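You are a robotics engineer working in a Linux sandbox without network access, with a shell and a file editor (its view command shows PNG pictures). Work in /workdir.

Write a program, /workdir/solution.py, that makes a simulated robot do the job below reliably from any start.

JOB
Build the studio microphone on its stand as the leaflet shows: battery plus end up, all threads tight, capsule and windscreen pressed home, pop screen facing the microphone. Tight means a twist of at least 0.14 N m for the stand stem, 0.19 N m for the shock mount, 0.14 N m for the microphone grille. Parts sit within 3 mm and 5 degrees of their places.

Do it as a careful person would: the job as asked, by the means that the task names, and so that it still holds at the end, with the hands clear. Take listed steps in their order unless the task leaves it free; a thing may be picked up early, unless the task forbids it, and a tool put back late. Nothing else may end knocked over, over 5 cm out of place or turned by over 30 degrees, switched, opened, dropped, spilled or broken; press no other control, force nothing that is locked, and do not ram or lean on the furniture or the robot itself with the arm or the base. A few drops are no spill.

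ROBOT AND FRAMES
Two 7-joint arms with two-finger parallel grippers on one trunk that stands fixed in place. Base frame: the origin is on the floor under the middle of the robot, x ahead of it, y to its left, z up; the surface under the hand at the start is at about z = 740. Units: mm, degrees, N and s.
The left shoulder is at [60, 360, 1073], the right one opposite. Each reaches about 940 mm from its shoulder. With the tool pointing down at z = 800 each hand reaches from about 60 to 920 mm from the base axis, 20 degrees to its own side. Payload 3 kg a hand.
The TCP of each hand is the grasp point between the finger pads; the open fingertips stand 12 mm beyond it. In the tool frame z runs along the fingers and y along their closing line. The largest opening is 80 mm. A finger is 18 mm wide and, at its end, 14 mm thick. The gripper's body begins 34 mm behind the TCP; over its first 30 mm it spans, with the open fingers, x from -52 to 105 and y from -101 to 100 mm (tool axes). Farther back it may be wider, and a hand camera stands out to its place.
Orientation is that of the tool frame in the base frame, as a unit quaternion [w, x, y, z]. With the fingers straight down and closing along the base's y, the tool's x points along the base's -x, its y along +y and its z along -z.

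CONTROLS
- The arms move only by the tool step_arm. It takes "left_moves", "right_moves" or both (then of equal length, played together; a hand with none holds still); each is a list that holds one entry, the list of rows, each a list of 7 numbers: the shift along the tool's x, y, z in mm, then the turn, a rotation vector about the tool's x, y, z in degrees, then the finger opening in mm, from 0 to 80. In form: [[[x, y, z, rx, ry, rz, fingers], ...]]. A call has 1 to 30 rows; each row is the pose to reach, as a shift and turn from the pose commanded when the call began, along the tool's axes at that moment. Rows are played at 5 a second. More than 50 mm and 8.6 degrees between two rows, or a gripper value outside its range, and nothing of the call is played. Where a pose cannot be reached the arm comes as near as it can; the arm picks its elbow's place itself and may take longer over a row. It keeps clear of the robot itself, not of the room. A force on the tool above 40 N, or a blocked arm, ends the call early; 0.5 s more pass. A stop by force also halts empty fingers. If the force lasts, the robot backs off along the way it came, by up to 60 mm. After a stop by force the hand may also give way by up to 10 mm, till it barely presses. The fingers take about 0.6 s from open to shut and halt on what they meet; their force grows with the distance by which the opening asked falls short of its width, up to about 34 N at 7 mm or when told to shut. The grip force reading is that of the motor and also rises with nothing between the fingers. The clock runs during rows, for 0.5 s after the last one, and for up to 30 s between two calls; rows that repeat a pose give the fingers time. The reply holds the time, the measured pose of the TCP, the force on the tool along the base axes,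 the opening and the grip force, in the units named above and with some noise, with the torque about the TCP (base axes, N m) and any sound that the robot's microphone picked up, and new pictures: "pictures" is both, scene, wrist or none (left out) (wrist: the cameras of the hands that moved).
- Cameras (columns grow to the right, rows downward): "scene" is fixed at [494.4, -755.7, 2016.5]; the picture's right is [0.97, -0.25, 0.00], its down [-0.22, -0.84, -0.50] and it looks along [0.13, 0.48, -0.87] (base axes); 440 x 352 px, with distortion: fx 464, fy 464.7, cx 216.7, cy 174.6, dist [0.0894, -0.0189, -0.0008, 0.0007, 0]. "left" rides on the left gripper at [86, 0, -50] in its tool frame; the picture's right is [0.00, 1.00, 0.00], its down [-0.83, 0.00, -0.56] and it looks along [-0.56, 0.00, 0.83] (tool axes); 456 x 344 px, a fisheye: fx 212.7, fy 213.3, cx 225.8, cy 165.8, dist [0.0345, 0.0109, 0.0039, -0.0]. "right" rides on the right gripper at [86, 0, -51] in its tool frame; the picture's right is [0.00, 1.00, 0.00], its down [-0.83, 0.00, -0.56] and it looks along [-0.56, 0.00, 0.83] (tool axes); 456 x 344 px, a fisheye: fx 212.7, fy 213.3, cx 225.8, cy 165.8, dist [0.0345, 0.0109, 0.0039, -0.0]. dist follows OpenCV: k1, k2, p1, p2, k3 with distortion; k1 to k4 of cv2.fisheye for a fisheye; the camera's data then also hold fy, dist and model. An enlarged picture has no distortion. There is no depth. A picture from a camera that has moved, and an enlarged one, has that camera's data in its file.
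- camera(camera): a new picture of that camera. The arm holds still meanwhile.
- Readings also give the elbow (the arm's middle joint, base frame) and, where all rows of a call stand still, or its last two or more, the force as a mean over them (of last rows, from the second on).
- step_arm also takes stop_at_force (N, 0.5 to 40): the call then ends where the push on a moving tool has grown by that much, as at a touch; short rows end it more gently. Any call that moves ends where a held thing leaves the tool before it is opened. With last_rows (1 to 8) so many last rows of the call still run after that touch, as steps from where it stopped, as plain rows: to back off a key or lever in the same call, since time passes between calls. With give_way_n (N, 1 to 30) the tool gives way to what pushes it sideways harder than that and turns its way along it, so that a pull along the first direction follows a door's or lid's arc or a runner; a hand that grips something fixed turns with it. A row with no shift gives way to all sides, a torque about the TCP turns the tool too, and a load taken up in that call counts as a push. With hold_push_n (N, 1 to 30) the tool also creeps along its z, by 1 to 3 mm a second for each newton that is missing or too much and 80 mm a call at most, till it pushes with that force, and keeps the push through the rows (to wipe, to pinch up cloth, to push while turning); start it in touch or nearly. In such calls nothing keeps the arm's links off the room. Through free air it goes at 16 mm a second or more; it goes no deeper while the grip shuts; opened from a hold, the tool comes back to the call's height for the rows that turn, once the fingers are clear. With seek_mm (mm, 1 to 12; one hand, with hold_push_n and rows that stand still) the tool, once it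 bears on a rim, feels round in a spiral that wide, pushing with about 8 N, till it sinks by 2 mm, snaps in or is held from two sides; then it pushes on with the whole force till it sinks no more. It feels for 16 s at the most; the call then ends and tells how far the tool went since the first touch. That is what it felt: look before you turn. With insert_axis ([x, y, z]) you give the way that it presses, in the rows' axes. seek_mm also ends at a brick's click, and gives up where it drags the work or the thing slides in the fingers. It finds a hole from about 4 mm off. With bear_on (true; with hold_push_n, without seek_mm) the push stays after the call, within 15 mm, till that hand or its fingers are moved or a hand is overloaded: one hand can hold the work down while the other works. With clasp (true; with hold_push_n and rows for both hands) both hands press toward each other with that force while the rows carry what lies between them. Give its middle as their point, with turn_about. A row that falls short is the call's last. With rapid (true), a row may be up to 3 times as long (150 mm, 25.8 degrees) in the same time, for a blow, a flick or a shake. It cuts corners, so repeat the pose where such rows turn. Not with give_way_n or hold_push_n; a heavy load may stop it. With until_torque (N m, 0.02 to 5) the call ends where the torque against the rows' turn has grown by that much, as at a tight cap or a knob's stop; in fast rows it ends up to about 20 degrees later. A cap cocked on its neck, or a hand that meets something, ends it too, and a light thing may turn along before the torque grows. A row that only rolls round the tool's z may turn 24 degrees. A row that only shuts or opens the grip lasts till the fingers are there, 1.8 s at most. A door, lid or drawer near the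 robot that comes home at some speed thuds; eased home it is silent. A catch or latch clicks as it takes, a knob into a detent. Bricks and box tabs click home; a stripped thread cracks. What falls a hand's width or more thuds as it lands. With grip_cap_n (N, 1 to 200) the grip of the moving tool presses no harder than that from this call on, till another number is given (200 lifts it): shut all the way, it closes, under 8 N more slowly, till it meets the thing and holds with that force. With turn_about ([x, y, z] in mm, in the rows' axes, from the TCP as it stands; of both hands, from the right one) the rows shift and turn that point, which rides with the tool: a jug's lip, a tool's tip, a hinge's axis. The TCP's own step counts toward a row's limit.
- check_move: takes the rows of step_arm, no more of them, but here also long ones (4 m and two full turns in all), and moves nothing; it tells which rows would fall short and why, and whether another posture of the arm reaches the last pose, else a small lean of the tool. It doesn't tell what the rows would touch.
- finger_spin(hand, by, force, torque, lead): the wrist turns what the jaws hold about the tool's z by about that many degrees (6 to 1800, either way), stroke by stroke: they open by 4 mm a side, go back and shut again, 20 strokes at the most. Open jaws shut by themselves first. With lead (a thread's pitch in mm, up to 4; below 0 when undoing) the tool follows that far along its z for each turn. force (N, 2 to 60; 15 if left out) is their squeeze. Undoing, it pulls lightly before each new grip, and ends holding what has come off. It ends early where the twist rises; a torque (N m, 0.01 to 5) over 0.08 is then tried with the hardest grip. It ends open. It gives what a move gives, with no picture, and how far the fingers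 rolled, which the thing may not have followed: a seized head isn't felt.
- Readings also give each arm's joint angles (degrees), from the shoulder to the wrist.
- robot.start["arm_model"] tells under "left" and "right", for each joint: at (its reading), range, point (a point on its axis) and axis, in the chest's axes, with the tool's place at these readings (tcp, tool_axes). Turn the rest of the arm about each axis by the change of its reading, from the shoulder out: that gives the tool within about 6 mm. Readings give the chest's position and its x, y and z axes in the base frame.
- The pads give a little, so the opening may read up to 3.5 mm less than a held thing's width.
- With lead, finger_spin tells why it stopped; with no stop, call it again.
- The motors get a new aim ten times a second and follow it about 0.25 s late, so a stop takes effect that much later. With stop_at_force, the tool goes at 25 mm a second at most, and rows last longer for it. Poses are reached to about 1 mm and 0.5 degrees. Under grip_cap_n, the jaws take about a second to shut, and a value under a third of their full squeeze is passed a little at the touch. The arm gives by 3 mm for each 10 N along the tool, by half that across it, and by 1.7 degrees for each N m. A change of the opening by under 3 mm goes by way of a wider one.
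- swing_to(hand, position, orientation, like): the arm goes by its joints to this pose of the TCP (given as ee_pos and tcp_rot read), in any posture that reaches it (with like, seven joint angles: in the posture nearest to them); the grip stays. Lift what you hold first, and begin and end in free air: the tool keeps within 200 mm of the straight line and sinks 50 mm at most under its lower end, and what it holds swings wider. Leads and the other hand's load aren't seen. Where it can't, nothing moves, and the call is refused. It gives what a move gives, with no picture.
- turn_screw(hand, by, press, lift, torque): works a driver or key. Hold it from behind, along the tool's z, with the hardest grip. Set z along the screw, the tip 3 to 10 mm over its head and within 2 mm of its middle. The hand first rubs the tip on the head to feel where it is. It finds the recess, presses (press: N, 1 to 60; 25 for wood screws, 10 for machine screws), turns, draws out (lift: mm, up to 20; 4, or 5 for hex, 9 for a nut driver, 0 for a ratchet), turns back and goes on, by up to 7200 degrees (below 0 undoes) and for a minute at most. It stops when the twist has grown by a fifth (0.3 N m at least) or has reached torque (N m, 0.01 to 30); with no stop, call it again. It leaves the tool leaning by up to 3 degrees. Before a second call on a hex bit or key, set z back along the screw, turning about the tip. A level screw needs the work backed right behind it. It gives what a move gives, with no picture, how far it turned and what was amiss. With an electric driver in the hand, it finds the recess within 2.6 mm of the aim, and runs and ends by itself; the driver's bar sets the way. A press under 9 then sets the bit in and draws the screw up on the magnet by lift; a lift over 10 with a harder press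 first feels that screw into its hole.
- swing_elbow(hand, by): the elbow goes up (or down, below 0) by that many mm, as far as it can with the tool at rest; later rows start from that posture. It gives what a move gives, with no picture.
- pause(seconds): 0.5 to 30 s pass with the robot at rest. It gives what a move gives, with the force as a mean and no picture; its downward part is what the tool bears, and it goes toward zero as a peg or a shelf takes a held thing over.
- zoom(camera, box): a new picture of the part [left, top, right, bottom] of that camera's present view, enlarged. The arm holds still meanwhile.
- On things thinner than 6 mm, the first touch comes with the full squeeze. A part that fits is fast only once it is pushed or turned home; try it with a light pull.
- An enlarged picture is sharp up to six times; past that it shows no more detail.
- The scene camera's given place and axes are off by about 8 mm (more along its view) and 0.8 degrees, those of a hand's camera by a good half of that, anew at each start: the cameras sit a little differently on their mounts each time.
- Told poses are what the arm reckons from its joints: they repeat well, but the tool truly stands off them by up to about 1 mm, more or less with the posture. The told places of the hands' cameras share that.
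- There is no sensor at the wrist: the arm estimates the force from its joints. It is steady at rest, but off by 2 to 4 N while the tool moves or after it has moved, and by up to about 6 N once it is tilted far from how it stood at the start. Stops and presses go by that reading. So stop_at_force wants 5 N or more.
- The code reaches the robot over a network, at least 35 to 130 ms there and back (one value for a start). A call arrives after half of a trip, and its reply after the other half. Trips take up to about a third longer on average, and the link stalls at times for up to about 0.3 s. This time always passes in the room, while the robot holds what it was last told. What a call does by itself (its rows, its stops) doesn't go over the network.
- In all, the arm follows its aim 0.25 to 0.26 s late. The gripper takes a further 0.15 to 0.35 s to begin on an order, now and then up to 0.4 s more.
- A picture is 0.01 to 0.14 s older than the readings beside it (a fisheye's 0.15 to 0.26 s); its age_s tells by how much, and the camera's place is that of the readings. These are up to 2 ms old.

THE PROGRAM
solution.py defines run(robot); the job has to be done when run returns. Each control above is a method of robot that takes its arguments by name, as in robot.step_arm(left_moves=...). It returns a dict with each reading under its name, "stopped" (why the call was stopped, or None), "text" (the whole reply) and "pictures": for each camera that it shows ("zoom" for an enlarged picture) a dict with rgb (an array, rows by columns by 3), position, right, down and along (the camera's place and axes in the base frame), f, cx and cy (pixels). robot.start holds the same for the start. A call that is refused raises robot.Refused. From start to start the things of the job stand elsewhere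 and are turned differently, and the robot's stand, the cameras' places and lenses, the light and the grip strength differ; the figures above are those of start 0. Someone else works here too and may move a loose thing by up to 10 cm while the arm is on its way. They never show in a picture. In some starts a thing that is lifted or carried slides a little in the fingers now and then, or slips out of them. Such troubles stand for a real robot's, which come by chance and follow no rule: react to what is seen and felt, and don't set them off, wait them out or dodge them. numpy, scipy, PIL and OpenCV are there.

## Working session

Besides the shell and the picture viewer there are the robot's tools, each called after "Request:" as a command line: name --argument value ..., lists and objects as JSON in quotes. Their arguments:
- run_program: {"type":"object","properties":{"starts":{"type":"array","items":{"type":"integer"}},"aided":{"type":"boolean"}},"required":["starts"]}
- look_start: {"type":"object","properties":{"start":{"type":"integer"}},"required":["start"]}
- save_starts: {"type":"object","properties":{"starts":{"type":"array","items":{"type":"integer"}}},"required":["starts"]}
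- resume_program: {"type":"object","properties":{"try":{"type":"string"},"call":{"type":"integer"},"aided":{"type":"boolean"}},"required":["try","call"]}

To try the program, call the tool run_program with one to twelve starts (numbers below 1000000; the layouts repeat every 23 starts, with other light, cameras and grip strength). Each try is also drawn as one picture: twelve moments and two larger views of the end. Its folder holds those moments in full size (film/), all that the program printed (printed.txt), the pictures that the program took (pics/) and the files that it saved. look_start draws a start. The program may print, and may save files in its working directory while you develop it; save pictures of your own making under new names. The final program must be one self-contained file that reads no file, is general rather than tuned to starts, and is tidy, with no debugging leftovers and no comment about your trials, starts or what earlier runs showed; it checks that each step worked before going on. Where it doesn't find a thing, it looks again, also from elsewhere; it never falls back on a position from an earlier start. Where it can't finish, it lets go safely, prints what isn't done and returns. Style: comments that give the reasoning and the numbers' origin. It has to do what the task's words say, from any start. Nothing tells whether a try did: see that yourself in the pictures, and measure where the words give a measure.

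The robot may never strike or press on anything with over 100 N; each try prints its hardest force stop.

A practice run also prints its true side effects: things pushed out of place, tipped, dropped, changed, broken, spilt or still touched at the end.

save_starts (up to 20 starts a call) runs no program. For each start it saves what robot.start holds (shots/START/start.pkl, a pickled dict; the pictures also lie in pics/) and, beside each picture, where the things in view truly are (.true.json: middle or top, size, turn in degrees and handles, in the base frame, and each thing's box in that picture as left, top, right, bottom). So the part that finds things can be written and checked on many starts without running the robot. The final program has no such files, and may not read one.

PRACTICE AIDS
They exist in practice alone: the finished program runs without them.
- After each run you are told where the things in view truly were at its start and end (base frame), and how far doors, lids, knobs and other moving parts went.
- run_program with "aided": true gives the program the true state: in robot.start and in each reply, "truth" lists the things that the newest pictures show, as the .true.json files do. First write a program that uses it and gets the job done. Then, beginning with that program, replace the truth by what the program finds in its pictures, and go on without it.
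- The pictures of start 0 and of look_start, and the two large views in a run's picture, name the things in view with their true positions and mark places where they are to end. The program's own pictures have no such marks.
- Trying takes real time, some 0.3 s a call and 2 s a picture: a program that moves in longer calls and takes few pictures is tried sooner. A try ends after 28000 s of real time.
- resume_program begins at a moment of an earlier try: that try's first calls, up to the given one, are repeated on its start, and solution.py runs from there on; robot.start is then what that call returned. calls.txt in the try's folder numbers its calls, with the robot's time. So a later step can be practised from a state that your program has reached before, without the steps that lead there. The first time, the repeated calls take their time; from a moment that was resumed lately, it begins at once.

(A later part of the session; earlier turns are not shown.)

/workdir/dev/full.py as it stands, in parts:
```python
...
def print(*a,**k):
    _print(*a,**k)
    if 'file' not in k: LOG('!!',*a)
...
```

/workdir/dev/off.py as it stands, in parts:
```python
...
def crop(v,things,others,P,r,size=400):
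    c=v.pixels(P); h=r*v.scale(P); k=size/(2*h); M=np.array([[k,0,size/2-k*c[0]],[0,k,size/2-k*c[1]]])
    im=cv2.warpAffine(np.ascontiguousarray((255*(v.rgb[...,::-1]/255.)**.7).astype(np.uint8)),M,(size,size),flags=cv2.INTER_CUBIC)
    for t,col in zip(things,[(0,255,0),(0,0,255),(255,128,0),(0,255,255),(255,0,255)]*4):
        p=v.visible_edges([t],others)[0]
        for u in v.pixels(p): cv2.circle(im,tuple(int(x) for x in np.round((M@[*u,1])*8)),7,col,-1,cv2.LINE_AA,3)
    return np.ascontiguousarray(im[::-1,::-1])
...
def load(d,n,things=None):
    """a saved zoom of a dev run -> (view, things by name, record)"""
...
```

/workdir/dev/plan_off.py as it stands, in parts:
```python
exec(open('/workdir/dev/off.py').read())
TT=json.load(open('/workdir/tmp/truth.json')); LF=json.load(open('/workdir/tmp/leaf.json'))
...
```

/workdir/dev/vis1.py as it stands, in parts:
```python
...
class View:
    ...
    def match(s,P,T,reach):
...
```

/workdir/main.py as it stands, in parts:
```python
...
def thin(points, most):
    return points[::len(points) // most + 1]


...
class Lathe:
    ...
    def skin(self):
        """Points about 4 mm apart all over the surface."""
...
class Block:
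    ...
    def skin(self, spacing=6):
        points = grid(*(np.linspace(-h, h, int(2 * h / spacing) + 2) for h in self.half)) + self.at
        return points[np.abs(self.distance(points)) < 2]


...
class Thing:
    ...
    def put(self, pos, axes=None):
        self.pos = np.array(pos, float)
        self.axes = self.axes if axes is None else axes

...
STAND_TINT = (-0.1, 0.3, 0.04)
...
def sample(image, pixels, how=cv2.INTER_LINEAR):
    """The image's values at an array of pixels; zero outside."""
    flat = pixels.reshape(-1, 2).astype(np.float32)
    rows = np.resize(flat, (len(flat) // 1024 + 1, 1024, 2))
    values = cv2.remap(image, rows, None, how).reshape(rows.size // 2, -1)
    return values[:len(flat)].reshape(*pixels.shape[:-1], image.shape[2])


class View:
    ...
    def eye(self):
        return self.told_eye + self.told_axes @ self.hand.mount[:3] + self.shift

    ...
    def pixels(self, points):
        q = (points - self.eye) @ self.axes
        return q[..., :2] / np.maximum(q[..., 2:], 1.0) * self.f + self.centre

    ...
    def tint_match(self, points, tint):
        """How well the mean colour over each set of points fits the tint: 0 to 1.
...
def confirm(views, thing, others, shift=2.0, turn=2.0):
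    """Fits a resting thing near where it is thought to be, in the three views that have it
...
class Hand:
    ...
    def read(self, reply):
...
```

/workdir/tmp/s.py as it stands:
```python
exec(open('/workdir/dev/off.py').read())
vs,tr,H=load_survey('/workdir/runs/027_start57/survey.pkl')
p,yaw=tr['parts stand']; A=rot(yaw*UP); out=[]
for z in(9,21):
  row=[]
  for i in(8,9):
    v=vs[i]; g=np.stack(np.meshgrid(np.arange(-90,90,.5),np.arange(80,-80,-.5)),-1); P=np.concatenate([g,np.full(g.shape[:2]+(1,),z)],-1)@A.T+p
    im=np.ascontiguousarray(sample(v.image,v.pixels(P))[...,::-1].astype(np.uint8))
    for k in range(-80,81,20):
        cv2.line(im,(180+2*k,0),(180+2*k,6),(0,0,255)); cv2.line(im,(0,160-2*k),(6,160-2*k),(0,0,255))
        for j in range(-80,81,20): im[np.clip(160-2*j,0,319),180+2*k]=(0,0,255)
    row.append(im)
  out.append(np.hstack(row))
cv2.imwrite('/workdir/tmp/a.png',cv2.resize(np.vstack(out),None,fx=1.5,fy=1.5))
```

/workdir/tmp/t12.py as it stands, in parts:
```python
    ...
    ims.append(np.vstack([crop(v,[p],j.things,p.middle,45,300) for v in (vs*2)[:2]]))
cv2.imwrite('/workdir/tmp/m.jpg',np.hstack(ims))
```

Request:
run_program --starts '[92,93,94,99,103,106,109,112]' --aided true

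```text
start 92: the program ran to its end; ended at 1035 s after 525 calls; force stops 0; side effects: none; picture: runs/041_start92/film.png
truly, at the start (base frame, mm): microphone body middle [726.0, -404.0, 797.0], turned 158.0 degrees; name cube middle [825.0, 64.0, 755.0], turned 27.0 degrees; green battery middle [581.0, -192.0, 765.0], turned -91.0 degrees; orange channel ring middle [739.0, 210.0, 744.0], turned -90.0 degrees; square post middle [874.0, -335.0, 819.0], turned -86.0 degrees; pop screen middle [848.0, -395.0, 824.0], turned -86.0 degrees; stand stem middle [697.0, 80.0, 765.0], turned 105.0 degrees; shock mount middle [602.0, -82.0, 765.0], turned -4.0 degrees; microphone capsule middle [673.0, -252.0, 756.0], turned -100.0 degrees; microphone grille middle [732.0, 15.0, 765.0], turned -170.0 degrees; red windscreen middle [624.0, 158.0, 767.0], turned 42.0 degrees; microphone stand base middle [740.0, -125.0, 760.0], turned -90.0 degrees; microphone parts stand middle [836.0, -331.0, 764.0], turned -86.0 degrees; clear tube middle [780.0, -625.0, 815.0], turned -90.0 degrees; brass collar middle [680.0, -665.0, 749.0], turned -90.0 degrees
truly, at the end (base frame, mm): microphone body middle [740.0, -100.0, 875.0], turned -119.0 degrees; name cube middle [740.0, -101.0, 865.0], turned 90.0 degrees; green battery middle [740.0, -101.0, 898.0], turned -86.0 degrees; orange channel ring middle [740.0, -100.0, 920.0], turned 139.0 degrees; square post middle [740.0, -175.0, 826.0], turned 0.0 degrees; pop screen middle [740.0, -175.0, 931.0], turned -92.0 degrees; stand stem middle [740.0, -100.0, 786.0], turned 65.0 degrees; shock mount middle [740.0, -100.0, 825.0], turned 11.0 degrees; microphone capsule middle [740.0, -100.0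, 941.0], turned -86.0 degrees; microphone grille middle [740.0, -100.0, 950.0], turned 174.0 degrees; red windscreen middle [740.0, -100.0, 965.0], turned 37.0 degrees
in place: stem
in place: shock mount
in place: body
in place: name cube
in place: battery
in place: ring
in place: capsule
in place: grille
in place: windscreen
in place: post
in place: pop screen

start 93: the program ran to its end; ended at 1035 s after 516 calls; force stops 0; side effects: none; picture: runs/041_start93/film.png
truly, at the start (base frame, mm): microphone body middle [866.0, 73.0, 797.0], turned -33.0 degrees; name cube middle [880.0, 371.0, 755.0], turned 74.0 degrees; green battery middle [767.0, -251.0, 774.0], turned -89.0 degrees; orange channel ring middle [776.0, 244.0, 744.0], turned 127.0 degrees; square post middle [832.0, -264.0, 819.0], turned -79.0 degrees; pop screen middle [814.0, -326.0, 824.0], turned -79.0 degrees; stand stem middle [572.0, -138.0, 765.0], turned 109.0 degrees; shock mount middle [604.0, -29.0, 765.0], turned 140.0 degrees; microphone capsule middle [806.0, -232.0, 765.0], turned -157.0 degrees; microphone grille middle [691.0, 293.0, 765.0], turned 63.0 degrees; red windscreen middle [584.0, 224.0, 767.0], turned 115.0 degrees; microphone stand base middle [740.0, 25.0, 760.0], turned -90.0 degrees; brass collar middle [680.0, -515.0, 749.0], turned -90.0 degrees; clear tube middle [780.0, -475.0, 815.0], turned -90.0 degrees; microphone parts stand middle [795.0, -265.0, 764.0], turned -79.0 degrees
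truly, at the end (base frame, mm): microphone body middle [740.0, 51.0, 875.0], turned -57.0 degrees; name cube middle [740.0, 51.0, 865.0], turned 89.0 degrees; green battery middle [741.0, 50.0, 898.0], turned -33.0 degrees; orange channel ring middle [741.0, 51.0, 920.0], turned 76.0 degrees; square post middle [740.0, -25.0, 826.0], turned 0.0 degrees; pop screen middle [741.0, -24.0, 931.0], turned -90.0 degrees; stand stem middle [740.0, 50.0, 786.0], turned 128.0 degrees; shock mount middle [740.0, 50.0, 825.0], turned 134.0 degrees; microphone capsule middle [740.0, 51.0, 941.0], turned 178.0 degrees; microphone grille middle [740.0, 51.0, 950.0], turned 24.0 degrees; red windscreen middle [740.0, 51.0, 965.0], turned 89.0 degrees; brass collar middle [680.0, -515.0, 749.0], turned -90.0 degrees; top bush middle [680.0, -615.0, 748.0], turned -90.0 degrees
in place: stem
in place: shock mount
in place: body
in place: name cube
in place: battery
in place: ring
in place: capsule
in place: grille
in place: windscreen
in place: post
in place: pop screen

start 94: the program ran to its end; ended at 991 s after 492 calls; force stops 0; side effects: none; picture: runs/041_start94/film.png
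truly, at the start (base frame, mm): microphone body middle [627.0, -19.0, 797.0], turned -18.0 degrees; name cube middle [851.0, 288.0, 755.0], turned -27.0 degrees; green battery middle [833.0, -99.0, 765.0], turned -99.0 degrees; orange channel ring middle [773.0, 397.0, 744.0], turned 44.0 degrees; square post middle [772.0, -238.0, 819.0], turned -58.0 degrees; pop screen middle [777.0, -303.0, 824.0], turned -58.0 degrees; stand stem middle [779.0, 182.0, 765.0], turned 60.0 degrees; shock mount middle [670.0, 212.0, 765.0], turned -148.0 degrees; microphone capsule middle [605.0, -71.0, 756.0], turned -103.0 degrees; microphone grille middle [667.0, 349.0, 765.0], turned -48.0 degrees; red windscreen middle [577.0, 400.0, 767.0], turned -71.0 degrees; top bush middle [680.0, -615.0, 748.0], turned -90.0 degrees; brass collar middle [680.0, -515.0, 749.0], turned -90.0 degrees; microphone stand base middle [740.0, 25.0, 760.0], turned -90.0 degrees
truly, at the end (base frame, mm): microphone body middle [740.0, 50.0, 875.0], turned -23.0 degrees; name cube middle [741.0, 50.0, 865.0], turned -1.0 degrees; green battery middle [740.0, 50.0, 898.0], turned -83.0 degrees; orange channel ring middle [739.0, 50.0, 920.0], turned -50.0 degrees; square post middle [740.0, -25.0, 826.0], turned 0.0 degrees; pop screen middle [741.0, -25.0, 931.0], turned -90.0 degrees; stand stem middle [740.0, 50.0, 786.0], turned 40.0 degrees; shock mount middle [740.0, 50.0, 825.0], turned -173.0 degrees; microphone capsule middle [740.0, 50.0, 941.0], turned -103.0 degrees; microphone grille middle [740.0, 50.0, 950.0], turned -88.0 degrees; red windscreen middle [740.0, 50.0, 965.0], turned -171.0 degrees; brass collar middle [680.0, -515.0, 749.0], turned -90.0 degrees; top bush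 middle [680.0, -615.0, 748.0], turned -90.0 degrees
in place: stem
in place: shock mount
in place: body
in place: name cube
in place: battery
in place: ring
in place: capsule
in place: grille
in place: windscreen
in place: post
in place: pop screen

start 99: the program ran to its end; ended at 1085 s after 565 calls; force stops 0; side effects: none; picture: runs/041_start99/film.png
truly, at the start (base frame, mm): microphone body middle [711.0, -73.0, 797.0], turned -142.0 degrees; name cube middle [749.0, 411.0, 755.0], turned 29.0 degrees; green battery middle [582.0, -15.0, 765.0], turned 17.0 degrees; orange channel ring middle [565.0, 379.0, 744.0], turned 20.0 degrees; square post middle [744.0, -215.0, 819.0], turned -83.0 degrees; pop screen middle [721.0, -276.0, 824.0], turned -83.0 degrees; stand stem middle [569.0, 144.0, 765.0], turned -116.0 degrees; shock mount middle [593.0, 79.0, 765.0], turned -177.0 degrees; microphone capsule middle [875.0, -3.0, 756.0], turned 52.0 degrees; microphone grille middle [726.0, 269.0, 765.0], turned -131.0 degrees; red windscreen middle [596.0, 263.0, 767.0], turned -70.0 degrees; microphone parts stand middle [706.0, -214.0, 764.0], turned -83.0 degrees; microphone stand base middle [740.0, 75.0, 760.0], turned -90.0 degrees; clear tube middle [780.0, -425.0, 815.0], turned -90.0 degrees; brass collar middle [680.0, -465.0, 749.0], turned -90.0 degrees
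truly, at the end (base frame, mm): microphone body middle [740.0, 100.0, 875.0], turned -150.0 degrees; name cube middle [740.0, 100.0, 865.0], turned 0.0 degrees; green battery middle [740.0, 99.0, 898.0], turned 9.0 degrees; orange channel ring middle [740.0, 100.0, 920.0], turned -3.0 degrees; square post middle [740.0, 25.0, 826.0], turned 0.0 degrees; pop screen middle [741.0, 25.0, 931.0], turned -90.0 degrees; stand stem middle [740.0, 100.0, 786.0], turned -115.0 degrees; shock mount middle [740.0, 100.0, 825.0], turned 174.0 degrees; microphone capsule middle [740.0, 100.0, 941.0], turned -167.0 degrees; microphone grille middle [740.0, 100.0, 950.0], turned -165.0 degrees; red windscreen middle [740.0, 100.0, 965.0], turned -99.0 degrees; top bush middle [680.0, -565.0, 748.0], turned -90.0 degrees; brass collar middle [680.0, -465.0, 749.0], turned -90.0 degrees
setback: the capsule is not where it was
setback: the left hand falls short of its goal
in place: stem
in place: shock mount
in place: body
in place: name cube
in place: battery
in place: ring
in place: capsule
in place: grille
in place: windscreen
in place: post
in place: pop screen

start 103: the program ran to its end; ended at 979 s after 504 calls; force stops 0; side effects: none; picture: runs/041_start103/film.png
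truly, at the start (base frame, mm): microphone body middle [919.0, -127.0, 797.0], turned 50.0 degrees; name cube middle [815.0, 278.0, 755.0], turned -38.0 degrees; green battery middle [606.0, 65.0, 765.0], turned -147.0 degrees; orange channel ring middle [838.0, 432.0, 744.0], turned 177.0 degrees; square post middle [753.0, -275.0, 819.0], turned -91.0 degrees; pop screen middle [722.0, -332.0, 824.0], turned -91.0 degrees; stand stem middle [620.0, 212.0, 765.0], turned -107.0 degrees; shock mount middle [659.0, -47.0, 765.0], turned 28.0 degrees; microphone capsule middle [711.0, -119.0, 756.0], turned 61.0 degrees; microphone grille middle [897.0, 80.0, 765.0], turned 108.0 degrees; red windscreen middle [725.0, 189.0, 767.0], turned -75.0 degrees; microphone parts stand middle [715.0, -268.0, 764.0], turned -91.0 degrees; clear tube middle [830.0, -475.0, 815.0], turned -90.0 degrees; microphone stand base middle [790.0, 25.0, 760.0], turned -90.0 degrees; brass collar middle [730.0, -515.0, 749.0], turned -90.0 degrees; striped drum middle [835.0, -565.0, 799.0], turned -90.0 degrees
truly, at the end (base frame, mm): microphone body middle [789.0, 50.0, 875.0], turned 81.0 degrees; name cube middle [789.0, 50.0, 865.0], turned 0.0 degrees; green battery middle [789.0, 50.0, 898.0], turned -161.0 degrees; orange channel ring middle [790.0, 50.0, 920.0], turned 63.0 degrees; square post middle [789.0, -25.0, 826.0], turned 0.0 degrees; pop screen middle [789.0, -25.0, 931.0], turned -90.0 degrees; stand stem middle [789.0, 50.0, 786.0], turned -107.0 degrees; shock mount middle [789.0, 50.0, 825.0], turned 23.0 degrees; microphone capsule middle [789.0, 50.0, 941.0], turned 53.0 degrees; microphone grille middle [789.0, 50.0, 950.0], turned -90.0 degrees; red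 windscreen middle [789.0, 50.0, 965.0], turned -99.0 degrees
in place: stem
in place: shock mount
in place: body
in place: name cube
in place: battery
in place: ring
in place: capsule
in place: grille
in place: windscreen
in place: post
in place: pop screen

start 106: the program ran to its end; ended at 983 s after 495 calls; force stops 0; side effects: none; picture: runs/041_start106/film.png
truly, at the start (base frame, mm): microphone body middle [902.0, -33.0, 797.0], turned -56.0 degrees; name cube middle [898.0, 238.0, 755.0], turned -117.0 degrees; green battery middle [673.0, -126.0, 765.0], turned 164.0 degrees; orange channel ring middle [692.0, 309.0, 744.0], turned 75.0 degrees; square post middle [805.0, -268.0, 819.0], turned -87.0 degrees; pop screen middle [778.0, -328.0, 824.0], turned -87.0 degrees; stand stem middle [746.0, 141.0, 765.0], turned -87.0 degrees; shock mount middle [805.0, 176.0, 765.0], turned -95.0 degrees; microphone capsule middle [637.0, -187.0, 756.0], turned 26.0 degrees; microphone grille middle [814.0, 433.0, 765.0], turned 145.0 degrees; red windscreen middle [672.0, 162.0, 767.0], turned -138.0 degrees; microphone parts stand middle [768.0, -264.0, 764.0], turned -87.0 degrees; microphone stand base middle [790.0, 25.0, 760.0], turned -90.0 degrees; clear tube middle [830.0, -475.0, 815.0], turned -90.0 degrees; brass collar middle [730.0, -515.0, 749.0], turned -90.0 degrees
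truly, at the end (base frame, mm): microphone body middle [790.0, 50.0, 875.0], turned -52.0 degrees; name cube middle [790.0, 50.0, 865.0], turned 178.0 degrees; green battery middle [789.0, 51.0, 898.0], turned 142.0 degrees; orange channel ring middle [789.0, 51.0, 920.0], turned 24.0 degrees; square post middle [789.0, -25.0, 826.0], turned 0.0 degrees; pop screen middle [790.0, -24.0, 931.0], turned -90.0 degrees; stand stem middle [789.0, 50.0, 786.0], turned -113.0 degrees; shock mount middle [789.0, 50.0, 825.0], turned -119.0 degrees; microphone capsule middle [790.0, 50.0, 941.0], turned 11.0 degrees; microphone grille middle [790.0, 50.0, 950.0], turned 15.0 degrees; red windscreen middle [790.0, 50.0, 965.0], turned -166.0 degrees
in place: stem
in place: shock mount
in place: body
in place: name cube
in place: battery
in place: ring
in place: capsule
in place: grille
in place: windscreen
in place: post
in place: pop screen

start 109: the program ran to its end; ended at 953 s after 490 calls; force stops 0; side effects: none; picture: runs/041_start109/film.png
truly, at the start (base frame, mm): microphone body middle [796.0, -354.0, 797.0], turned -132.0 degrees; name cube middle [687.0, 368.0, 755.0], turned 139.0 degrees; green battery middle [814.0, -189.0, 774.0], turned -147.0 degrees; orange channel ring middle [615.0, 32.0, 744.0], turned 151.0 degrees; square post middle [842.0, -208.0, 819.0], turned -74.0 degrees; pop screen middle [829.0, -272.0, 824.0], turned -74.0 degrees; stand stem middle [655.0, 161.0, 765.0], turned -46.0 degrees; shock mount middle [770.0, 189.0, 765.0], turned -9.0 degrees; microphone capsule middle [574.0, -120.0, 756.0], turned 80.0 degrees; microphone grille middle [668.0, 271.0, 765.0], turned 95.0 degrees; red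 windscreen middle [887.0, -31.0, 767.0], turned 12.0 degrees; microphone stand base middle [740.0, 25.0, 760.0], turned -90.0 degrees; clear tube middle [780.0, -475.0, 815.0], turned -90.0 degrees; brass collar middle [680.0, -515.0, 749.0], turned -90.0 degrees; microphone parts stand middle [804.0, -213.0, 764.0], turned -74.0 degrees; striped drum middle [785.0, -565.0, 799.0], turned -90.0 degrees
truly, at the end (base frame, mm): microphone body middle [739.0, 50.0, 875.0], turned -28.0 degrees; name cube middle [739.0, 50.0, 865.0], turned 90.0 degrees; green battery middle [739.0, 49.0, 898.0], turned -83.0 degrees; orange channel ring middle [738.0, 50.0, 920.0], turned 141.0 degrees; square post middle [740.0, -25.0, 826.0], turned 0.0 degrees; pop screen middle [740.0, -24.0, 931.0], turned -90.0 degrees; stand stem middle [739.0, 50.0, 786.0], turned -46.0 degrees; shock mount middle [739.0, 50.0, 825.0], turned -33.0 degrees; microphone capsule middle [739.0, 50.0, 941.0], turned 84.0 degrees; microphone grille middle [739.0, 50.0, 950.0], turned 64.0 degrees; red windscreen middle [739.0, 50.0, 965.0], turned 17.0 degrees; brass collar middle [680.0, -515.0, 749.0], turned -90.0 degrees; top bush middle [680.0, -615.0, 748.0], turned -90.0 degrees
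in place: stem
in place: shock mount
in place: body
in place: name cube
in place: battery
in place: ring
in place: capsule
in place: grille
in place: windscreen
in place: post
in place: pop screen

start 112: the program ran to its end; ended at 1118 s after 602 calls; force stops 0; side effects: none; picture: runs/041_start112/film.png
truly, at the start (base frame, mm): microphone body middle [750.0, 221.0, 797.0], turned -110.0 degrees; name cube middle [833.0, 426.0, 755.0], turned 116.0 degrees; green battery middle [620.0, 84.0, 765.0], turned -107.0 degrees; orange channel ring middle [644.0, 470.0, 744.0], turned -175.0 degrees; square post middle [784.0, -222.0, 819.0], turned -99.0 degrees; pop screen middle [746.0, -275.0, 824.0], turned -99.0 degrees; stand stem middle [822.0, 318.0, 765.0], turned -128.0 degrees; shock mount middle [625.0, -31.0, 765.0], turned 88.0 degrees; microphone capsule middle [734.0, -57.0, 756.0], turned -121.0 degrees; microphone grille middle [683.0, 368.0, 765.0], turned 106.0 degrees; red windscreen middle [575.0, 273.0, 767.0], turned 129.0 degrees; microphone parts stand middle [748.0, -210.0, 764.0], turned -99.0 degrees; microphone stand base middle [740.0, 75.0, 760.0], turned -90.0 degrees
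truly, at the end (base frame, mm): microphone body middle [740.0, 101.0, 875.0], turned -138.0 degrees; name cube middle [740.0, 100.0, 865.0], turned 90.0 degrees; green battery middle [740.0, 101.0, 898.0], turned -119.0 degrees; orange channel ring middle [740.0, 100.0, 920.0], turned 73.0 degrees; square post middle [740.0, 25.0, 826.0], turned 0.0 degrees; pop screen middle [741.0, 25.0, 931.0], turned -90.0 degrees; stand stem middle [740.0, 100.0, 786.0], turned -174.0 degrees; shock mount middle [740.0, 100.0, 825.0], turned 108.0 degrees; microphone capsule middle [740.0, 101.0, 941.0], turned -123.0 degrees; microphone grille middle [740.0, 101.0, 950.0], turned 69.0 degrees; red windscreen middle [740.0, 101.0, 965.0], turned 99.0 degrees; top bush middle [680.0, -565.0, 748.0], turned -90.0 degrees; brass collar middle [680.0, -465.0, 749.0], turned -90.0 degrees
in place: stem
setback: the shock mount is not where it was
in place: shock mount
in place: body
in place: name cube
in place: battery
in place: ring
in place: capsule
in place: grille
in place: windscreen
in place: post
in place: pop screen
```

```bash
cd /workdir && cp -r src old/src_v8 && python3 dev/s.py runs/041_start* | cut -c1-230
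```

```text
===== runs/041_start103 504 calls
             p1. SETDOWN <58 stopped in row 23 (left hand): the force on the tool changed by as muc>
 stem        @61 l14 t0 p0.7 a0.82/0.85 a0.7/0.84 L+5.2 L+4.7 L+0.4 T(0.24 0.28 0.46 0.51) L+0.4
 shock mount @132 l9 t0 p0.79 a0.79/0.7 a0.8/0.63 L+5.3 L+4.6 L+0.1 T(0.31 0.40 0.39 0.43) L-0.3
 body        @205 r49 t34 p0.69 a0.92/0.82 a0.93/0.8 L-0.8
 name cube   @232 l54 t0 p1. a0.97/0.93 a0.98/0.92 L+0.6
 battery     @258 l35 t10 p0.8 a0.73/0.89 a0.8/0.89 shines True true [790.0, 50.0, 898.0] z873.0 yaw -158.0 tilt 0 L+0.0
 ring        @287 l32 t0 p0.85 a0.82/0.89 a0.83/0.91 L+0.3
 capsule     @311 l24 t10 p0.45 a0.66/0.92 a0.76/0.92 L+0.2
 grille      @338 l25 t10 p0.91 a0.8/0.99 a0.81/0.97 L+2.6 L+3.4 L+1.3 T(0.17 0.17 0.46 0.48) L+0.4
 windscreen  @421 l20 t10 p0.8 a0.82/0.88 a0.83/0.87 L+0.2
 post        @449 r63 t18 p0.9 a0.89/0.85 a0.88/0.84 L-0.6
 pop screen  @475 r56 t10 p0.81 a0.78/0.94 a0.76/0.94 L+0.4 L+0.1
===== runs/041_start106 495 calls
            
 stem        @47 l17 t0 p0.82 a0.8/0.84 a0.7/0.83 <65 stopped in row 8 (left hand): the force on the tool changed by as much> L+5.3 L+4.6 L+0.2 T(0.20 0.22 0.27 0.39) L+0.4
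 shock mount @125 l10 t0 p0.8 a0.82/0.73 a0.82/0.77 L+5.1 L+4.6 L+0.0 T(0.63 0.65 0.51) L+0.1
 body        @191 r64 t34 p0.92 a0.92/0.84 a0.91/0.81 L-0.8
 name cube   @218 l74 t26 p0.99 a1./0.91 a0.99/0.94 L+0.6
 battery     @245 l31 t10 p0.8 a0.8/0.91 a0.82/0.93 shines True true [789.0, 50.0, 898.0] z873.0 yaw 165.0 tilt 0 L+0.0
 ring        @274 l25 t0 p0.82 a0.84/0.9 a0.87/0.9 L+0.4
 capsule     @300 l22 t10 p0.86 a0.66/0.94 a0.75/0.96 L-0.0
 grille      @326 l32 t10 p0.96 a0.86/0.94 a0.85/0.94 L+2.6 L+3.1 L+0.0 T(0.35 0.30 0.39 0.39) L-0.3
 windscreen  @409 l20 t10 p0.92 a0.73/0.96 a0.81/0.89 L+0.4
 post        @437 r63 t18 p0.87 a0.87/0.9 a0.88/0.85 L-0.4
 pop screen  @465 r56 t10 p0.59 a0.8/0.94 a0.76/0.93 L+0.0 L+0.1
===== runs/041_start109 490 calls
            
 stem        @48 l10 t0 p0.62 a0.84/0.83 a0.71/0.79 L+5.4 L+5.4 L+0.6 T(-0.01 0.23 0.49 0.49) L+0.7
 shock mount @118 l9 t0 p0.8 a0.81/0.72 a0.81/0.74 L+5.0 L+4.8 L+0.2 T(0.38 0.54 0.41 0.45) L+0.1
 body        @188 r23 t0 p0.9 a0.99/0.83 a0.98/0.81 L-0.8
 name cube   @216 l46 t0 p1. a0.97/0.89 a0.99/0.88 L+0.6
 battery     @241 r82 t34 p0.91 a0.82/0.93 a0.78/0.89 shines True true [739.0, 50.0, 898.0] z873.0 yaw -83.0 tilt 0 L+0.0
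 ring        @269 l16 t0 p0.81 a0.84/0.9 a0.82/0.91 L+0.4
 capsule     @295 l11 t0 p0.89 a0.68/0.9 a0.81/0.91 L-0.2
 grille      @323 l13 t0 p0.96 a0.84/0.9 a0.89/0.88 L+2.8 L+1.0 L-1.1 T(0.38 0.34 0.28 0.39) L-1.6
 windscreen  @406 r74 t34 p0.83 a0.72/0.96 a0.71/0.93 L+0.6
 post        @432 r63 t18 p0.9 a0.82/0.89 a0.86/0.83 L-0.2
 pop screen  @460 r31 t0 p0.75 a0.75/0.89 a0.75/0.89 L-0.3 L+0.2
===== runs/041_start112 602 calls
            
 stem        @50 l10 t0 p0.7 a0.77/0.8 a0.71/0.78 L+5.3 L+4.7 L+0.9 f10 L+0.6 T(0.25 0.33 0.39 0.36) L+0.7
 shock mount @199 l10 t0 p0.06 
      !! setback: the shock mount is not where it was
      l12 t0 p0.72 a0.75/0.69 a0.74/0.67 L+4.6 L+4.1 L+1.2 T(0.24 0.32 0.36 0.36) L+1.1
 body        @309 l7 t0 p0.81 a0.89/0.77 a0.95/0.76 L-0.2
 name cube   @332 l42 t0 p0.94 a0.95/0.92 a0.96/0.89 L+0.2
 battery     @358 l21 t0 p0.88 a0.86/0.89 a0.93/0.9 shines True true [740.0, 101.0, 898.0] z873.0 yaw -122.0 tilt 0 L+0.0
 ring        @386 l26 t0 p0.84 a0.83/0.89 a0.83/0.87 L-0.0
 capsule     @410 l22 t0 p0.82 a0.71/0.94 a0.75/0.9 L-0.2
 grille      @436 l14 t0 p0.93 a0.76/0.88 a0.81/0.96 L+1.6 L+2.9 L+0.6 T(0.27 0.36 0.46 0.39) L+0.5
 windscreen  @519 l10 t0 p0.68 a0.73/0.91 a0.85/0.84 L+0.0
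 post        @546 r64 t18 p0.86 a0.89/0.83 a0.9/0.79 L-0.2
 pop screen  @572 r48 t0 p0.7 a0.72/0.89 a0.69/0.94 L+0.2 L+0.1
===== runs/041_start92 525 calls
             p0.9 SETDOWN
 stem        @63 r14 t0 p0.94 a0.82/0.87 a0.92/0.83 L+5.1 L+4.6 L+0.2 T(0.30 0.27 0.26 0.24) L+0.1
 shock mount @138 r9 t0 p0.76 a0.79/0.8 a0.79/0.78 L+4.9 L+4.7 L+1.1 T(0.17 0.01 0.49 0.68) L+0.6
 body        @224 r19 t0 p0.88 a0.93/0.8 a0.94/0.79 L-1.2
 name cube   @250 l70 t18 p1. a0.98/0.9 a0.98/0.9 L+0.6
 battery     @276 r20 t0 p0.89 a0.82/0.92 a0.91/0.91 shines True true [741.0, -100.0, 898.0] z873.0 yaw -70.0 tilt 0 L+0.0
 ring        @306 r16 t0 p0.85 a0.88/0.9 a0.88/0.92 L+0.1
 capsule     @331 r13 t0 p0.85 a0.66/0.92 a0.75/0.9 L-0.1
 grille      @357 l32 t10 p0.86 a0.76/0.98 a0.83/0.93 L+2.6 L+2.6 L-0.7 T(0.33 0.34 0.36 0.24) L-0.9
 windscreen  @440 r13 t0 p0.92 a0.73/0.91 a0.86/0.88 L+0.8
 post        @467 r64 t18 p0.82 a0.75/0.85 a0.84/0.85 L-0.1
 pop screen  @495 r40 t0 p0.78 a0.78/0.93 a0.79/0.91 L-0.0 L+0.0
===== runs/041_start93 516 calls
             p0.94 SETDOWN
 stem        @63 l9 t0 p0.86 a0.82/0.83 a0.72/0.83 L+5.3 L+4.7 L+0.5 T(0.04 0.36 0.44 0.48) L+0.6
 shock mount @151 l8 t0 p0.83 a0.82/0.73 a0.81/0.75 L+4.6 L+4.5 L+0.7 T(0.32 0.30 0.52 0.64) L+1.0
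 body        @220 l32 t18 p0.94 a0.89/0.8 a0.95/0.81 L-0.7
 name cube   @243 l65 t10 p0.95 a0.97/0.93 a0.99/0.92 L+0.4
 battery     @268 r38 t10 p0.96 a0.81/0.91 a0.79/0.88 shines True true [740.0, 51.0, 898.0] z873.0 yaw -29.0 tilt 0 L+0.0
 ring        @297 l19 t0 p0.82 a0.84/0.88 a0.84/0.89 L+0.3
 capsule     @322 l12 t0 p0.9 a0.75/0.91 a0.8/0.92 L-0.4
 grille      @348 l14 t0 p0.96 a0.9/0.89 a0.88/0.9 L+2.0 L+3.0 L+0.2 T(0.09 0.33 0.31 0.38) L+0.3
 windscreen  @434 l10 t0 p0.92 a0.85/0.84 a0.84/0.76 L-0.2
 post        @460 r63 t18 p0.88 a0.88/0.88 a0.87/0.86 L-1.0
 pop screen  @486 r40 t0 p0.75 a0.78/0.93 a0.76/0.92 L+0.0 L+0.2
===== runs/041_start94 492 calls
            
 stem        @48 l15 t0 p0.78 a0.81/0.83 a0.77/0.78 L+5.4 L+4.9 L+0.5 T(0.14 0.36 0.43 0.44) L+0.5
 shock mount @121 l10 t0 p0.78 a0.78/0.78 a0.8/0.73 L+5.0 L+4.7 L+0.7 T(0.25 0.31 0.34 0.43) L+0.7
 body        @196 l6 t0 p0.88 a0.94/0.83 a0.98/0.82 L-0.6
 name cube   @219 l47 t0 p1. a0.98/0.95 a0.97/0.94 L+0.6
 battery     @245 r30 t10 p0.91 a0.78/0.94 a0.82/0.92 shines True true [740.0, 50.0, 898.0] z873.0 yaw -80.0 tilt 0 L+0.0
 ring        @274 l25 t0 p0.8 a0.85/0.93 a0.86/0.94 L+0.2
 capsule     @299 l11 t0 p0.9 a0.73/0.95 a0.77/0.95 L-0.6
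 grille      @325 l15 t0 p0.97 a0.9/0.92 a0.9/0.96 L+2.4 L+2.0 L-0.7 T(0.37 0.23 0.34 0.37) L-0.1
 windscreen  @407 l19 t0 p0.92 a0.77/0.95 a0.8/0.91 L+1.7
 post        @434 r65 t18 p0.95 a0.83/0.9 a0.88/0.85 L-0.5
 pop screen  @461 r35 t0 p0.68 a0.73/0.93 a0.72/0.91 L-0.3 L+0.0
===== runs/041_start99 565 calls
             
      !! setback: the capsule is not where it was
      p0.82 SETDOWN <89 stopped in row 23 (left hand): the force on the tool changed by as muc> 
      !! setback: the left hand falls short of its goal
      p0.81 SETDOWN
 stem        @132 l11 t0 p0.59 a0.77/0.77 a0.75/0.76 L+5.2 L+5.0 L+0.3 T(0.32 0.27 0.27 0.28) L+0.1
 shock mount @204 l10 t0 p0.83 a0.78/0.67 a0.78/0.62 L+5.7 L+4.8 L+0.2 T(0.28 0.40 0.47 0.53) L+0.4
 body        @272 l7 t0 p0.85 a0.86/0.81 a0.92/0.8 L-0.6
 name cube   @298 l47 t0 p1. a0.98/0.9 a0.97/0.91 L+0.7
 battery     @323 l20 t0 p0.93 a0.79/0.88 a0.82/0.9 shines True true [739.0, 100.0, 898.0] z873.0 yaw 12.0 tilt 0 L+0.0
 ring        @352 l23 t0 p0.82 a0.81/0.89 a0.82/0.88 L+0.4
 capsule     @378 l11 t0 p0.81 a0.58/0.88 a0.72/0.88 L-0.3
 grille      @404 l15 t0 p0.96 a0.85/0.98 a0.84/0.94 L+2.6 L+1.2 L-1.6 T(0.45 0.59 0.50) L-1.1
 windscreen  @482 l10 t0 p0.92 a0.84/0.9 a0.83/0.83 L+1.3
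 post        @509 r63 t18 p0.86 a0.83/0.85 a0.85/0.8 L-1.0
 pop screen  @536 r45 t0 p0.66 a0.74/0.92 a0.72/0.9 L-0.5 L+0.1
```

```bash
cd /workdir && grep -h "# tighten" runs/041_start*/log.txt | sed 's/| dyaw.*//' | cut -c1-200; grep -n "!! setback" -B14 -A6 runs/041_start99/log.txt | cut -c1-220 | head -90
```

```text
   # tighten stem True idle -0.02 0.19 0.26 0.28 0.29 0.24 0.28 0.46 0.51 
   # tighten shock mount True idle -0.02 0.14 0.23 0.28 0.23 0.31 0.31 0.40 0.39 0.43 
   # tighten grille True idle -0.06 0.35 0.32 0.29 0.25 0.20 0.17 0.17 0.46 0.48 
   # tighten stem True idle -0.08 0.31 0.23 0.28 0.26 0.23 0.27 0.24 0.27 0.20 0.30 0.21 0.20 0.22 0.27 0.39 
   # tighten shock mount True idle -0.04 0.63 0.65 0.51 
   # tighten grille True idle -0.05 0.43 0.29 0.36 0.30 0.41 0.35 0.30 0.39 0.39 
   # tighten stem True idle -0.06 0.22 0.19 -0.01 0.23 0.49 0.49 
   # tighten shock mount True idle -0.10 0.36 0.21 0.38 0.54 0.41 0.45 
   # tighten grille True idle -0.07 0.20 0.07 0.20 0.26 0.32 0.38 0.34 0.28 0.39 
   # tighten stem False idle 0.04 -0.02 0.01 0.10 0.02 0.05 0.05 0.09 0.13 0.13 0.15 
   # tighten stem True idle 0.04 0.26 0.21 0.21 0.26 0.24 0.25 0.33 0.39 0.36 
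   # tighten shock mount True idle 0.05 0.19 0.24 0.16 0.23 0.21 0.29 0.26 0.31 0.34 0.30 0.21 0.19 0.24 0.32 0.36 0.36 
   # tighten grille True idle -0.01 0.01 0.07 0.19 0.21 0.29 0.27 0.36 0.46 0.39 
   # tighten stem True idle 0.02 0.07 0.15 0.14 0.11 0.31 0.30 0.27 0.26 0.24 
   # tighten shock mount True idle -0.06 0.27 0.33 0.33 0.31 0.32 0.33 0.31 0.32 0.28 0.30 0.33 0.31 0.35 0.31 0.27 0.26 0.19 0.18 0.17 0.01 0.49 0.68 
   # tighten grille True idle -0.12 0.36 0.37 0.34 0.35 0.33 0.33 0.34 0.36 0.24 
   # tighten stem True idle -0.01 0.14 0.12 0.26 0.30 0.23 0.15 0.04 0.36 0.44 0.48 
   # tighten shock mount True idle -0.02 0.17 0.49 0.32 0.30 0.52 0.64 
   # tighten grille True idle -0.03 0.22 0.08 -0.05 0.25 0.26 0.09 0.33 0.31 0.38 
   # tighten stem True idle 0.04 0.29 0.28 0.24 0.18 0.11 0.14 0.36 0.43 0.44 
   # tighten shock mount True idle 0.05 0.02 -0.03 0.19 0.25 0.30 0.29 0.24 0.31 0.25 0.31 0.34 0.43 
   # tighten grille True idle 0.04 0.13 0.08 0.13 0.20 0.30 0.37 0.23 0.34 0.37 
   # tighten stem True idle -0.04 0.36 0.38 0.38 0.40 0.32 0.32 0.27 0.27 0.28 
   # tighten shock mount True idle -0.06 0.28 0.28 0.40 0.47 0.53 
   # tighten grille True idle -0.06 0.45 0.59 0.50 
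67-   # ring [564.76 379.4  739.99] yaw 0.0 lean 0 true [565.0, 379.0, 744.0] z740.0 yaw 20.0 tilt 0
68-   # capsule [871.32  -1.48 740.05] yaw -0.0 lean 0 true [875.0, -3.0, 756.0] z740.0 yaw 52.0 tilt 0
69-   # grille [724.76 270.25 740.21] yaw -0.0 lean 0 true [726.0, 269.0, 765.0] z740.0 yaw -131.0 tilt 0
70-   # windscreen [595.77 264.87 739.97] yaw -0.0 lean 0 true [596.0, 263.0, 767.0] z740.0 yaw -70.0 tilt 0
71-   # post [ 739.74 -214.88  748.28] yaw -83.7 lean 0 true [744.0, -215.0, 819.0] z749.0 yaw -83.0 tilt 0
72-   # pop screen [ 717.98 -275.84  770.38] yaw -83.4 lean 0 true [721.0, -276.0, 824.0] z771.0 yaw -83.0 tilt 0
73-   # mounts [-1.01  0.13 -2.94  0.03 -0.35 -0.09] [-0.66 -2.81 10.34 -0.17  0.18  0.19]
74->> pick capsule left cost 87 pick [ 862.62    0.85  764.05 -195.    -34.  ] place [573.6  -98.59 764.   -85.   -34.  ] lift 0 tcp [ 9.  0. 24.] op 37 cpu 74 06:52:15
75-48 step_ l 127.3 [398.4, 539.3, 1078.6] F [0.5, -1.1, 0.3] T -0.09 w 37.0 [-10, -31, -16, 147, -9, 63, -20]
76-49 step_ l 133.9 [835.6, 7.6, 899.7] F [-2.1, 0.3, -1.9] T 0.07 w 37.0 [11, 58, 19, 68, -42, 26, -145]
77-50 step_ l 134.7 [835.7, 7.9, 900.0] F [-0.4, 0.1, -1.4] T 0.1 w 37.0 [11, 58, 19, 69, -42, 25, -145]
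78-51 zoom l
79-   # check_unmoved base [0.8] [740.05  74.39 740.14] -89.8
80-   # check_unmoved capsule [0.82] [874.92  -2.48 740.06] -0.0
81:!! setback: the capsule is not where it was
82->> withdraw cpu 74 06:52:42
83-52 step_ l 136.3 [836.2, 8.8, 899.8] F [-0.6, -0.6, -1.5] T 0.16 w 48.8 [11, 57, 19, 69, -42, 25, -145]
84-53 step_ l 137.7 [803.1, 17.2, 948.9] F [0.3, 0.6, -1.3] T -0.19 w 48.8 [9, 46, 20, 82, -42, 24, -142]
85-54 step_ l 144.3 [399.3, 539.7, 1081.3] F [1.0, -1.7, -0.3] T -0.11 w 48.8 [-13, -30, -13, 146, -7, 64, -21]
86-55 step_ l 145.3 [399.6, 539.3, 1079.7] F [0.4, -1.3, 0.3] T -0.03 w 48.8 [-13, -30, -13, 147, -8, 63, -22]
87->> survey cpu 75 06:52:51
--
135->> slide left cpu 85 06:53:56
136-85 zoom l
137-   # slide fit_004 [0.97] ('capsule', array([ 0.44,  0.12, -0.18, -0.  ,  0.  , -0.  ])) shift [-0. -0.  0.]
138-   # slide fit_005 [0.97] ('capsule', array([ 0.39,  0.13, -0.31, -0.  ,  0.  , -0.  ])) shift [-0. -0.  0.]
139-   # slid 0.0
140->> set_down left   cpu 86 06:53:58
141-86 step_ l 206.2 [573.0, -97.5, 835.7] F [-0.4, -0.5, 1.0] T -0.06 w 21.8 [61, 65, -26, 55, 2, 90, -42]
142-87 zoom l
143-   # check_unmoved battery [0.89] [580.56 -14.73 739.88] 0.0
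144-88 step_ l 207.9 [574.0, -98.3, 794.5] F [-0.9, -0.9, 1.8] T -0.08 w 21.8 [60, 69, -25, 52, 2, 88, -40]
145-89 step_ l 213.2 [574.5, -98.3, 764.6] F [-0.7, -1.5, 1.9] T 0.03 w 21.8 [59, 73, -24, 49, 2, 87, -40] stopped in row 23 (left hand): the force on the tool changed by as much as was asked; the commanded pose now lies
146-90 step_ l 214.2 [574.5, -98.3, 764.6] F [-0.5, -1.5, 1.1] T 0.06 w 36.6 [59, 73, -24, 49, 2, 87, -40]
147-91 step_ l 215.8 [574.2, -121.8, 800.6] F [1.0, -1.4, 0.1] T 0.05 w 36.6 [56, 80, -22, 31, 1, 99, -39] left hand out of reach, approached as far as the arm can: row 4 (row 4: the arm is stretched; short by 8.0 mm and
148-92 step_ l 216.5 [574.2, -122.5, 801.9] F [-0.5, -1.7, 0.8] T -0.1 w 36.6 [56, 80, -22, 29, 1, 100, -39] left hand out of reach, approached as far as the arm can: row 1 (row 1: the arm is stretched; short by 6.0 mm a
149:!! setback: the left hand falls short of its goal
150->> withdraw cpu 87 06:54:20
151-93 step_ l 217.5 [574.3, -122.4, 801.9] F [0.0, -0.9, 0.8] T -0.08 w 48.8 [56, 80, -22, 29, 1, 100, -39]
152-94 step_ l 218.2 [573.7, -123.8, 806.2] F [-1.0, -2.2, 0.5] T -0.19 w 48.8 [55, 82, -22, 24, 1, 102, -39] left hand out of reach, approached as far as the arm can: row 1 (row 1: the arm is stretched; short by 8.0 mm 
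153-95 step_ l 224.8 [399.2, 540.0, 1079.7] F [-0.1, -1.5, -0.4] T 0.03 w 48.8 [23, -42, -45, 145, -30, 71, -2]
154-96 swing l 226.5 [399.6, 540.0, 1079.3] F [-0.2, -0.5, 1.1] T 0.13 w 48.8 [-10, -30, -17, 146, -9, 64, -20]
155->> survey cpu 87 06:54:31
```

View /workdir/runs/041_start99/film.png

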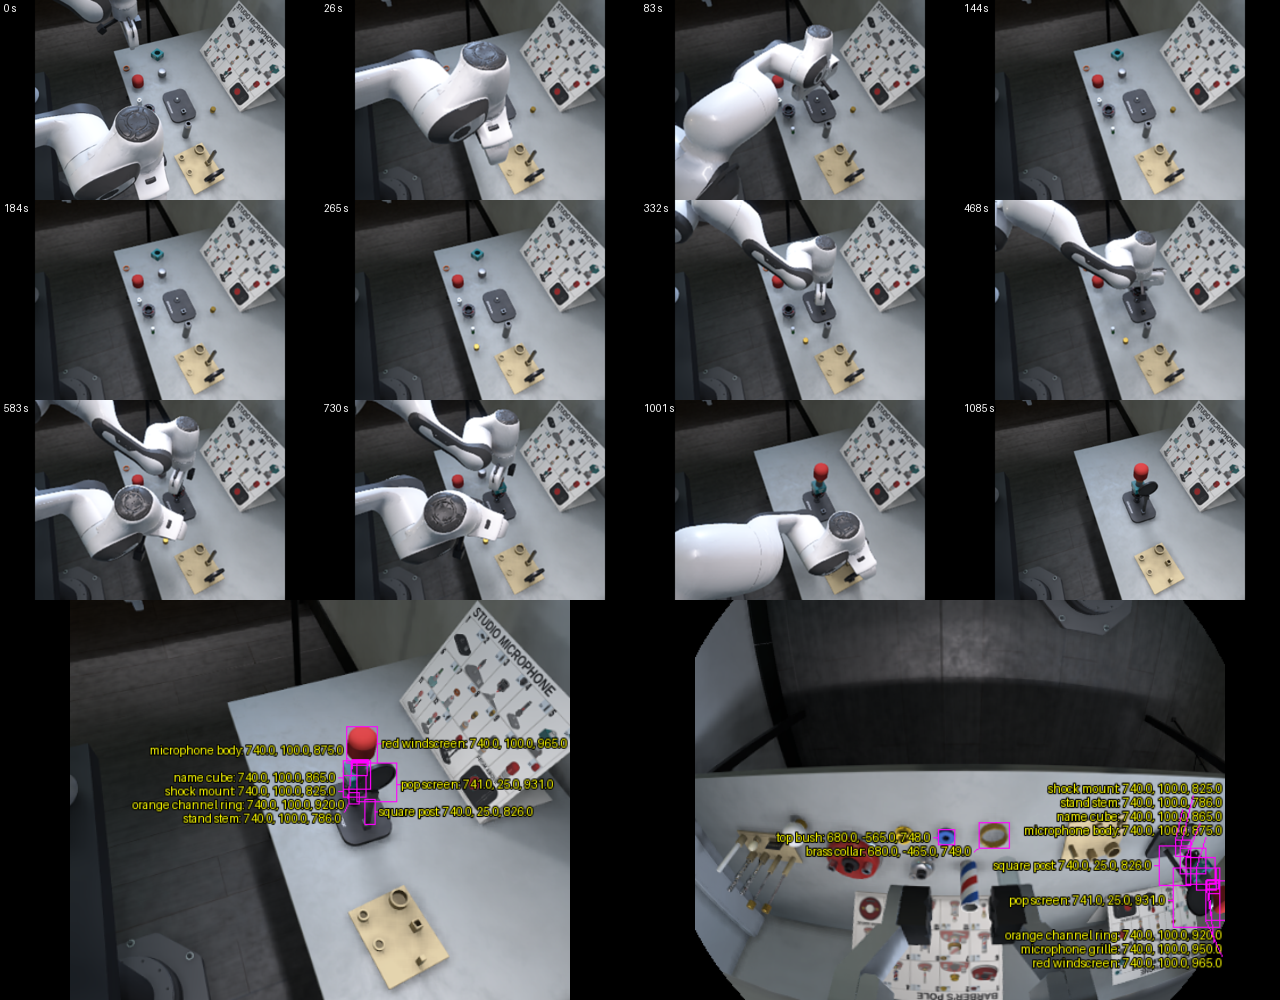

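```bash
cd /workdir && cat > tmp/t13.py <<'EOF'
exec(open('/workdir/dev/off.py').read())
import re
ims=[]
def row(d,n,pos=None,show=False):
    v,N,q=load('/workdir/runs/'+d,n); p=N['capsule']; O=list(N.values())
    if p.pos is None: return
    if pos is not None: p.put(pos,np.eye(3))
    s=confirm([v],p,O,2.5)
    c=[v.tint_match(thin(p.skin(),60),t) for t in (p.tint,STAND_TINT)]
    m=sample(v.tints,v.pixels(thin(p.skin(),60))).mean(0); m=m[:3]/m[3]-v.hand.table_tint
    print(d,n,'support %.2f own %.2f stand %.2f'%(s,*c),m,p.pos)
    if show or s<0.5: ims.append(crop(v,[p],O,p.middle,45,300))
row('041_start99',51,show=True)
for d in sorted(glob.glob('/workdir/runs/04[01]_start*'))+sorted(glob.glob('/workdir/runs/039_start*')):
    L=open(d+'/log.txt').read().split('\n'); last=None
    for l in L:
        m=re.match(r'(\d+) zoom',l)
        if m: last=int(m[1])
        if l.startswith('   # pick') and 'capsule' in l: row(d.split('/')[-1],last)
cv2.imwrite('/workdir/tmp/m.jpg',np.hstack(ims[:5]))
EOF
python3 tmp/t13.py
```

```text
041_start99 51 support 0.24 own 0.09 stand 0.79 [0.1  0.18 0.02] [874.96  -2.5  740.06]
040_start72 388 support 0.77 own 0.47 stand 0.02 [-1.11  0.64  0.17] [820.85 -97.03 739.1 ]
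040_start76 431 support 0.82 own 0.50 stand 0.49 [-0.06  0.54  0.12] [874.69  -3.11 739.95]
040_start77 52 support 0.39 own 0.45 stand 0.85 [-0.14  0.4   0.09] [841.34 -29.95 739.89]
040_start77 433 support 0.91 own 0.58 stand 0.02 [-1.    0.68  0.22] [581.2   84.99 739.64]
040_start79 372 support 0.78 own 0.51 stand 0.01 [-1.06  0.71  0.2 ] [606.44 -26.08 739.57]
040_start82 368 support 0.35 own 0.39 stand 0.96 [-0.2   0.34  0.06] [ 680.88 -175.98  748.87]
040_start87 378 support 0.90 own 0.55 stand 0.01 [-0.98  0.79  0.23] [ 838.77 -278.6   739.66]
040_start90 381 support 0.82 own 0.48 stand 0.01 [-1.07  0.71  0.22] [625.04  54.45 739.98]
041_start103 317 support 0.45 own 0.60 stand 0.02 [-0.99  0.68  0.2 ] [ 709.07 -119.    739.81]
041_start106 306 support 0.86 own 0.57 stand 0.01 [-1.    0.74  0.21] [ 637.09 -186.76  739.52]
041_start109 301 support 0.89 own 0.74 stand 0.02 [-0.84  0.77  0.21] [ 573.88 -120.02  739.66]
041_start112 416 support 0.64 own 0.28 stand 0.00 [-1.23  0.78  0.22] [733.74 -57.38 740.04]
041_start92 337 support 0.85 own 0.51 stand 0.01 [-1.03  0.79  0.22] [ 673.7  -252.96  739.87]
041_start93 53 support 0.94 own 0.69 stand 0.01 [-0.69  0.9   0.22] [ 806.61 -231.49  748.81]
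041_start93 328 support 0.90 own 0.54 stand 0.01 [-0.99  0.81  0.21] [581.59  94.85 740.  ]
041_start94 305 support 0.90 own 0.59 stand 0.01 [-0.93  0.83  0.22] [605.76 -70.95 739.73]
041_start99 79 support 0.82 own 0.66 stand 0.62 [-0.24  0.47  0.12] [874.51  -2.08 739.73]
041_start99 120 support 0.80 own 0.50 stand 0.01 [-1.06  0.74  0.21] [573.   -88.68 739.64]
041_start99 384 support 0.81 own 0.50 stand 0.01 [-1.05  0.75  0.21] [617.14 -75.19 739.54]
039_start10 291 support 0.58 own 0.58 stand 0.01 [-1.01  0.71  0.2 ] [604.23 -25.95 739.69]
039_start11 340 support 0.84 own 0.70 stand 0.02 [-0.9   0.74  0.21] [ 711.91 -119.11  739.67]
039_start12 291 support 0.90 own 0.64 stand 0.01 [-0.95  0.72  0.22] [678.34 -69.69 739.55]
039_start14 351 support 0.83 own 0.54 stand 0.01 [-1.01  0.76  0.22] [ 636.87 -186.95  739.39]
039_start18 340 support 0.81 own 0.47 stand 0.00 [-1.02  0.84  0.23] [ 838.25 -279.11  739.77]
039_start19 303 support 0.90 own 0.55 stand 0.01 [-1.03  0.7   0.2 ] [ 619.6  -283.27  739.92]
039_start6 333 support 0.67 own 0.61 stand 0.01 [-0.95  0.77  0.22] [627.57  11.06 739.65]
039_start8 51 support 0.47 own 0.55 stand 0.78 [-0.22  0.42  0.1 ] [840.61 -28.91 739.83]
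039_start8 300 support 0.06 own 0.07 stand 0.23 [-0.44 -0.06  0.01] [591.29  89.73 739.97]
039_start8 335 support 0.82 own 0.74 stand 0.04 [-0.79  0.78  0.1 ] [583.32  26.13 751.25]
039_start8 358 support 0.77 own 0.87 stand 0.20 [-0.7   0.53  0.14] [617.19 125.87 751.03]
```

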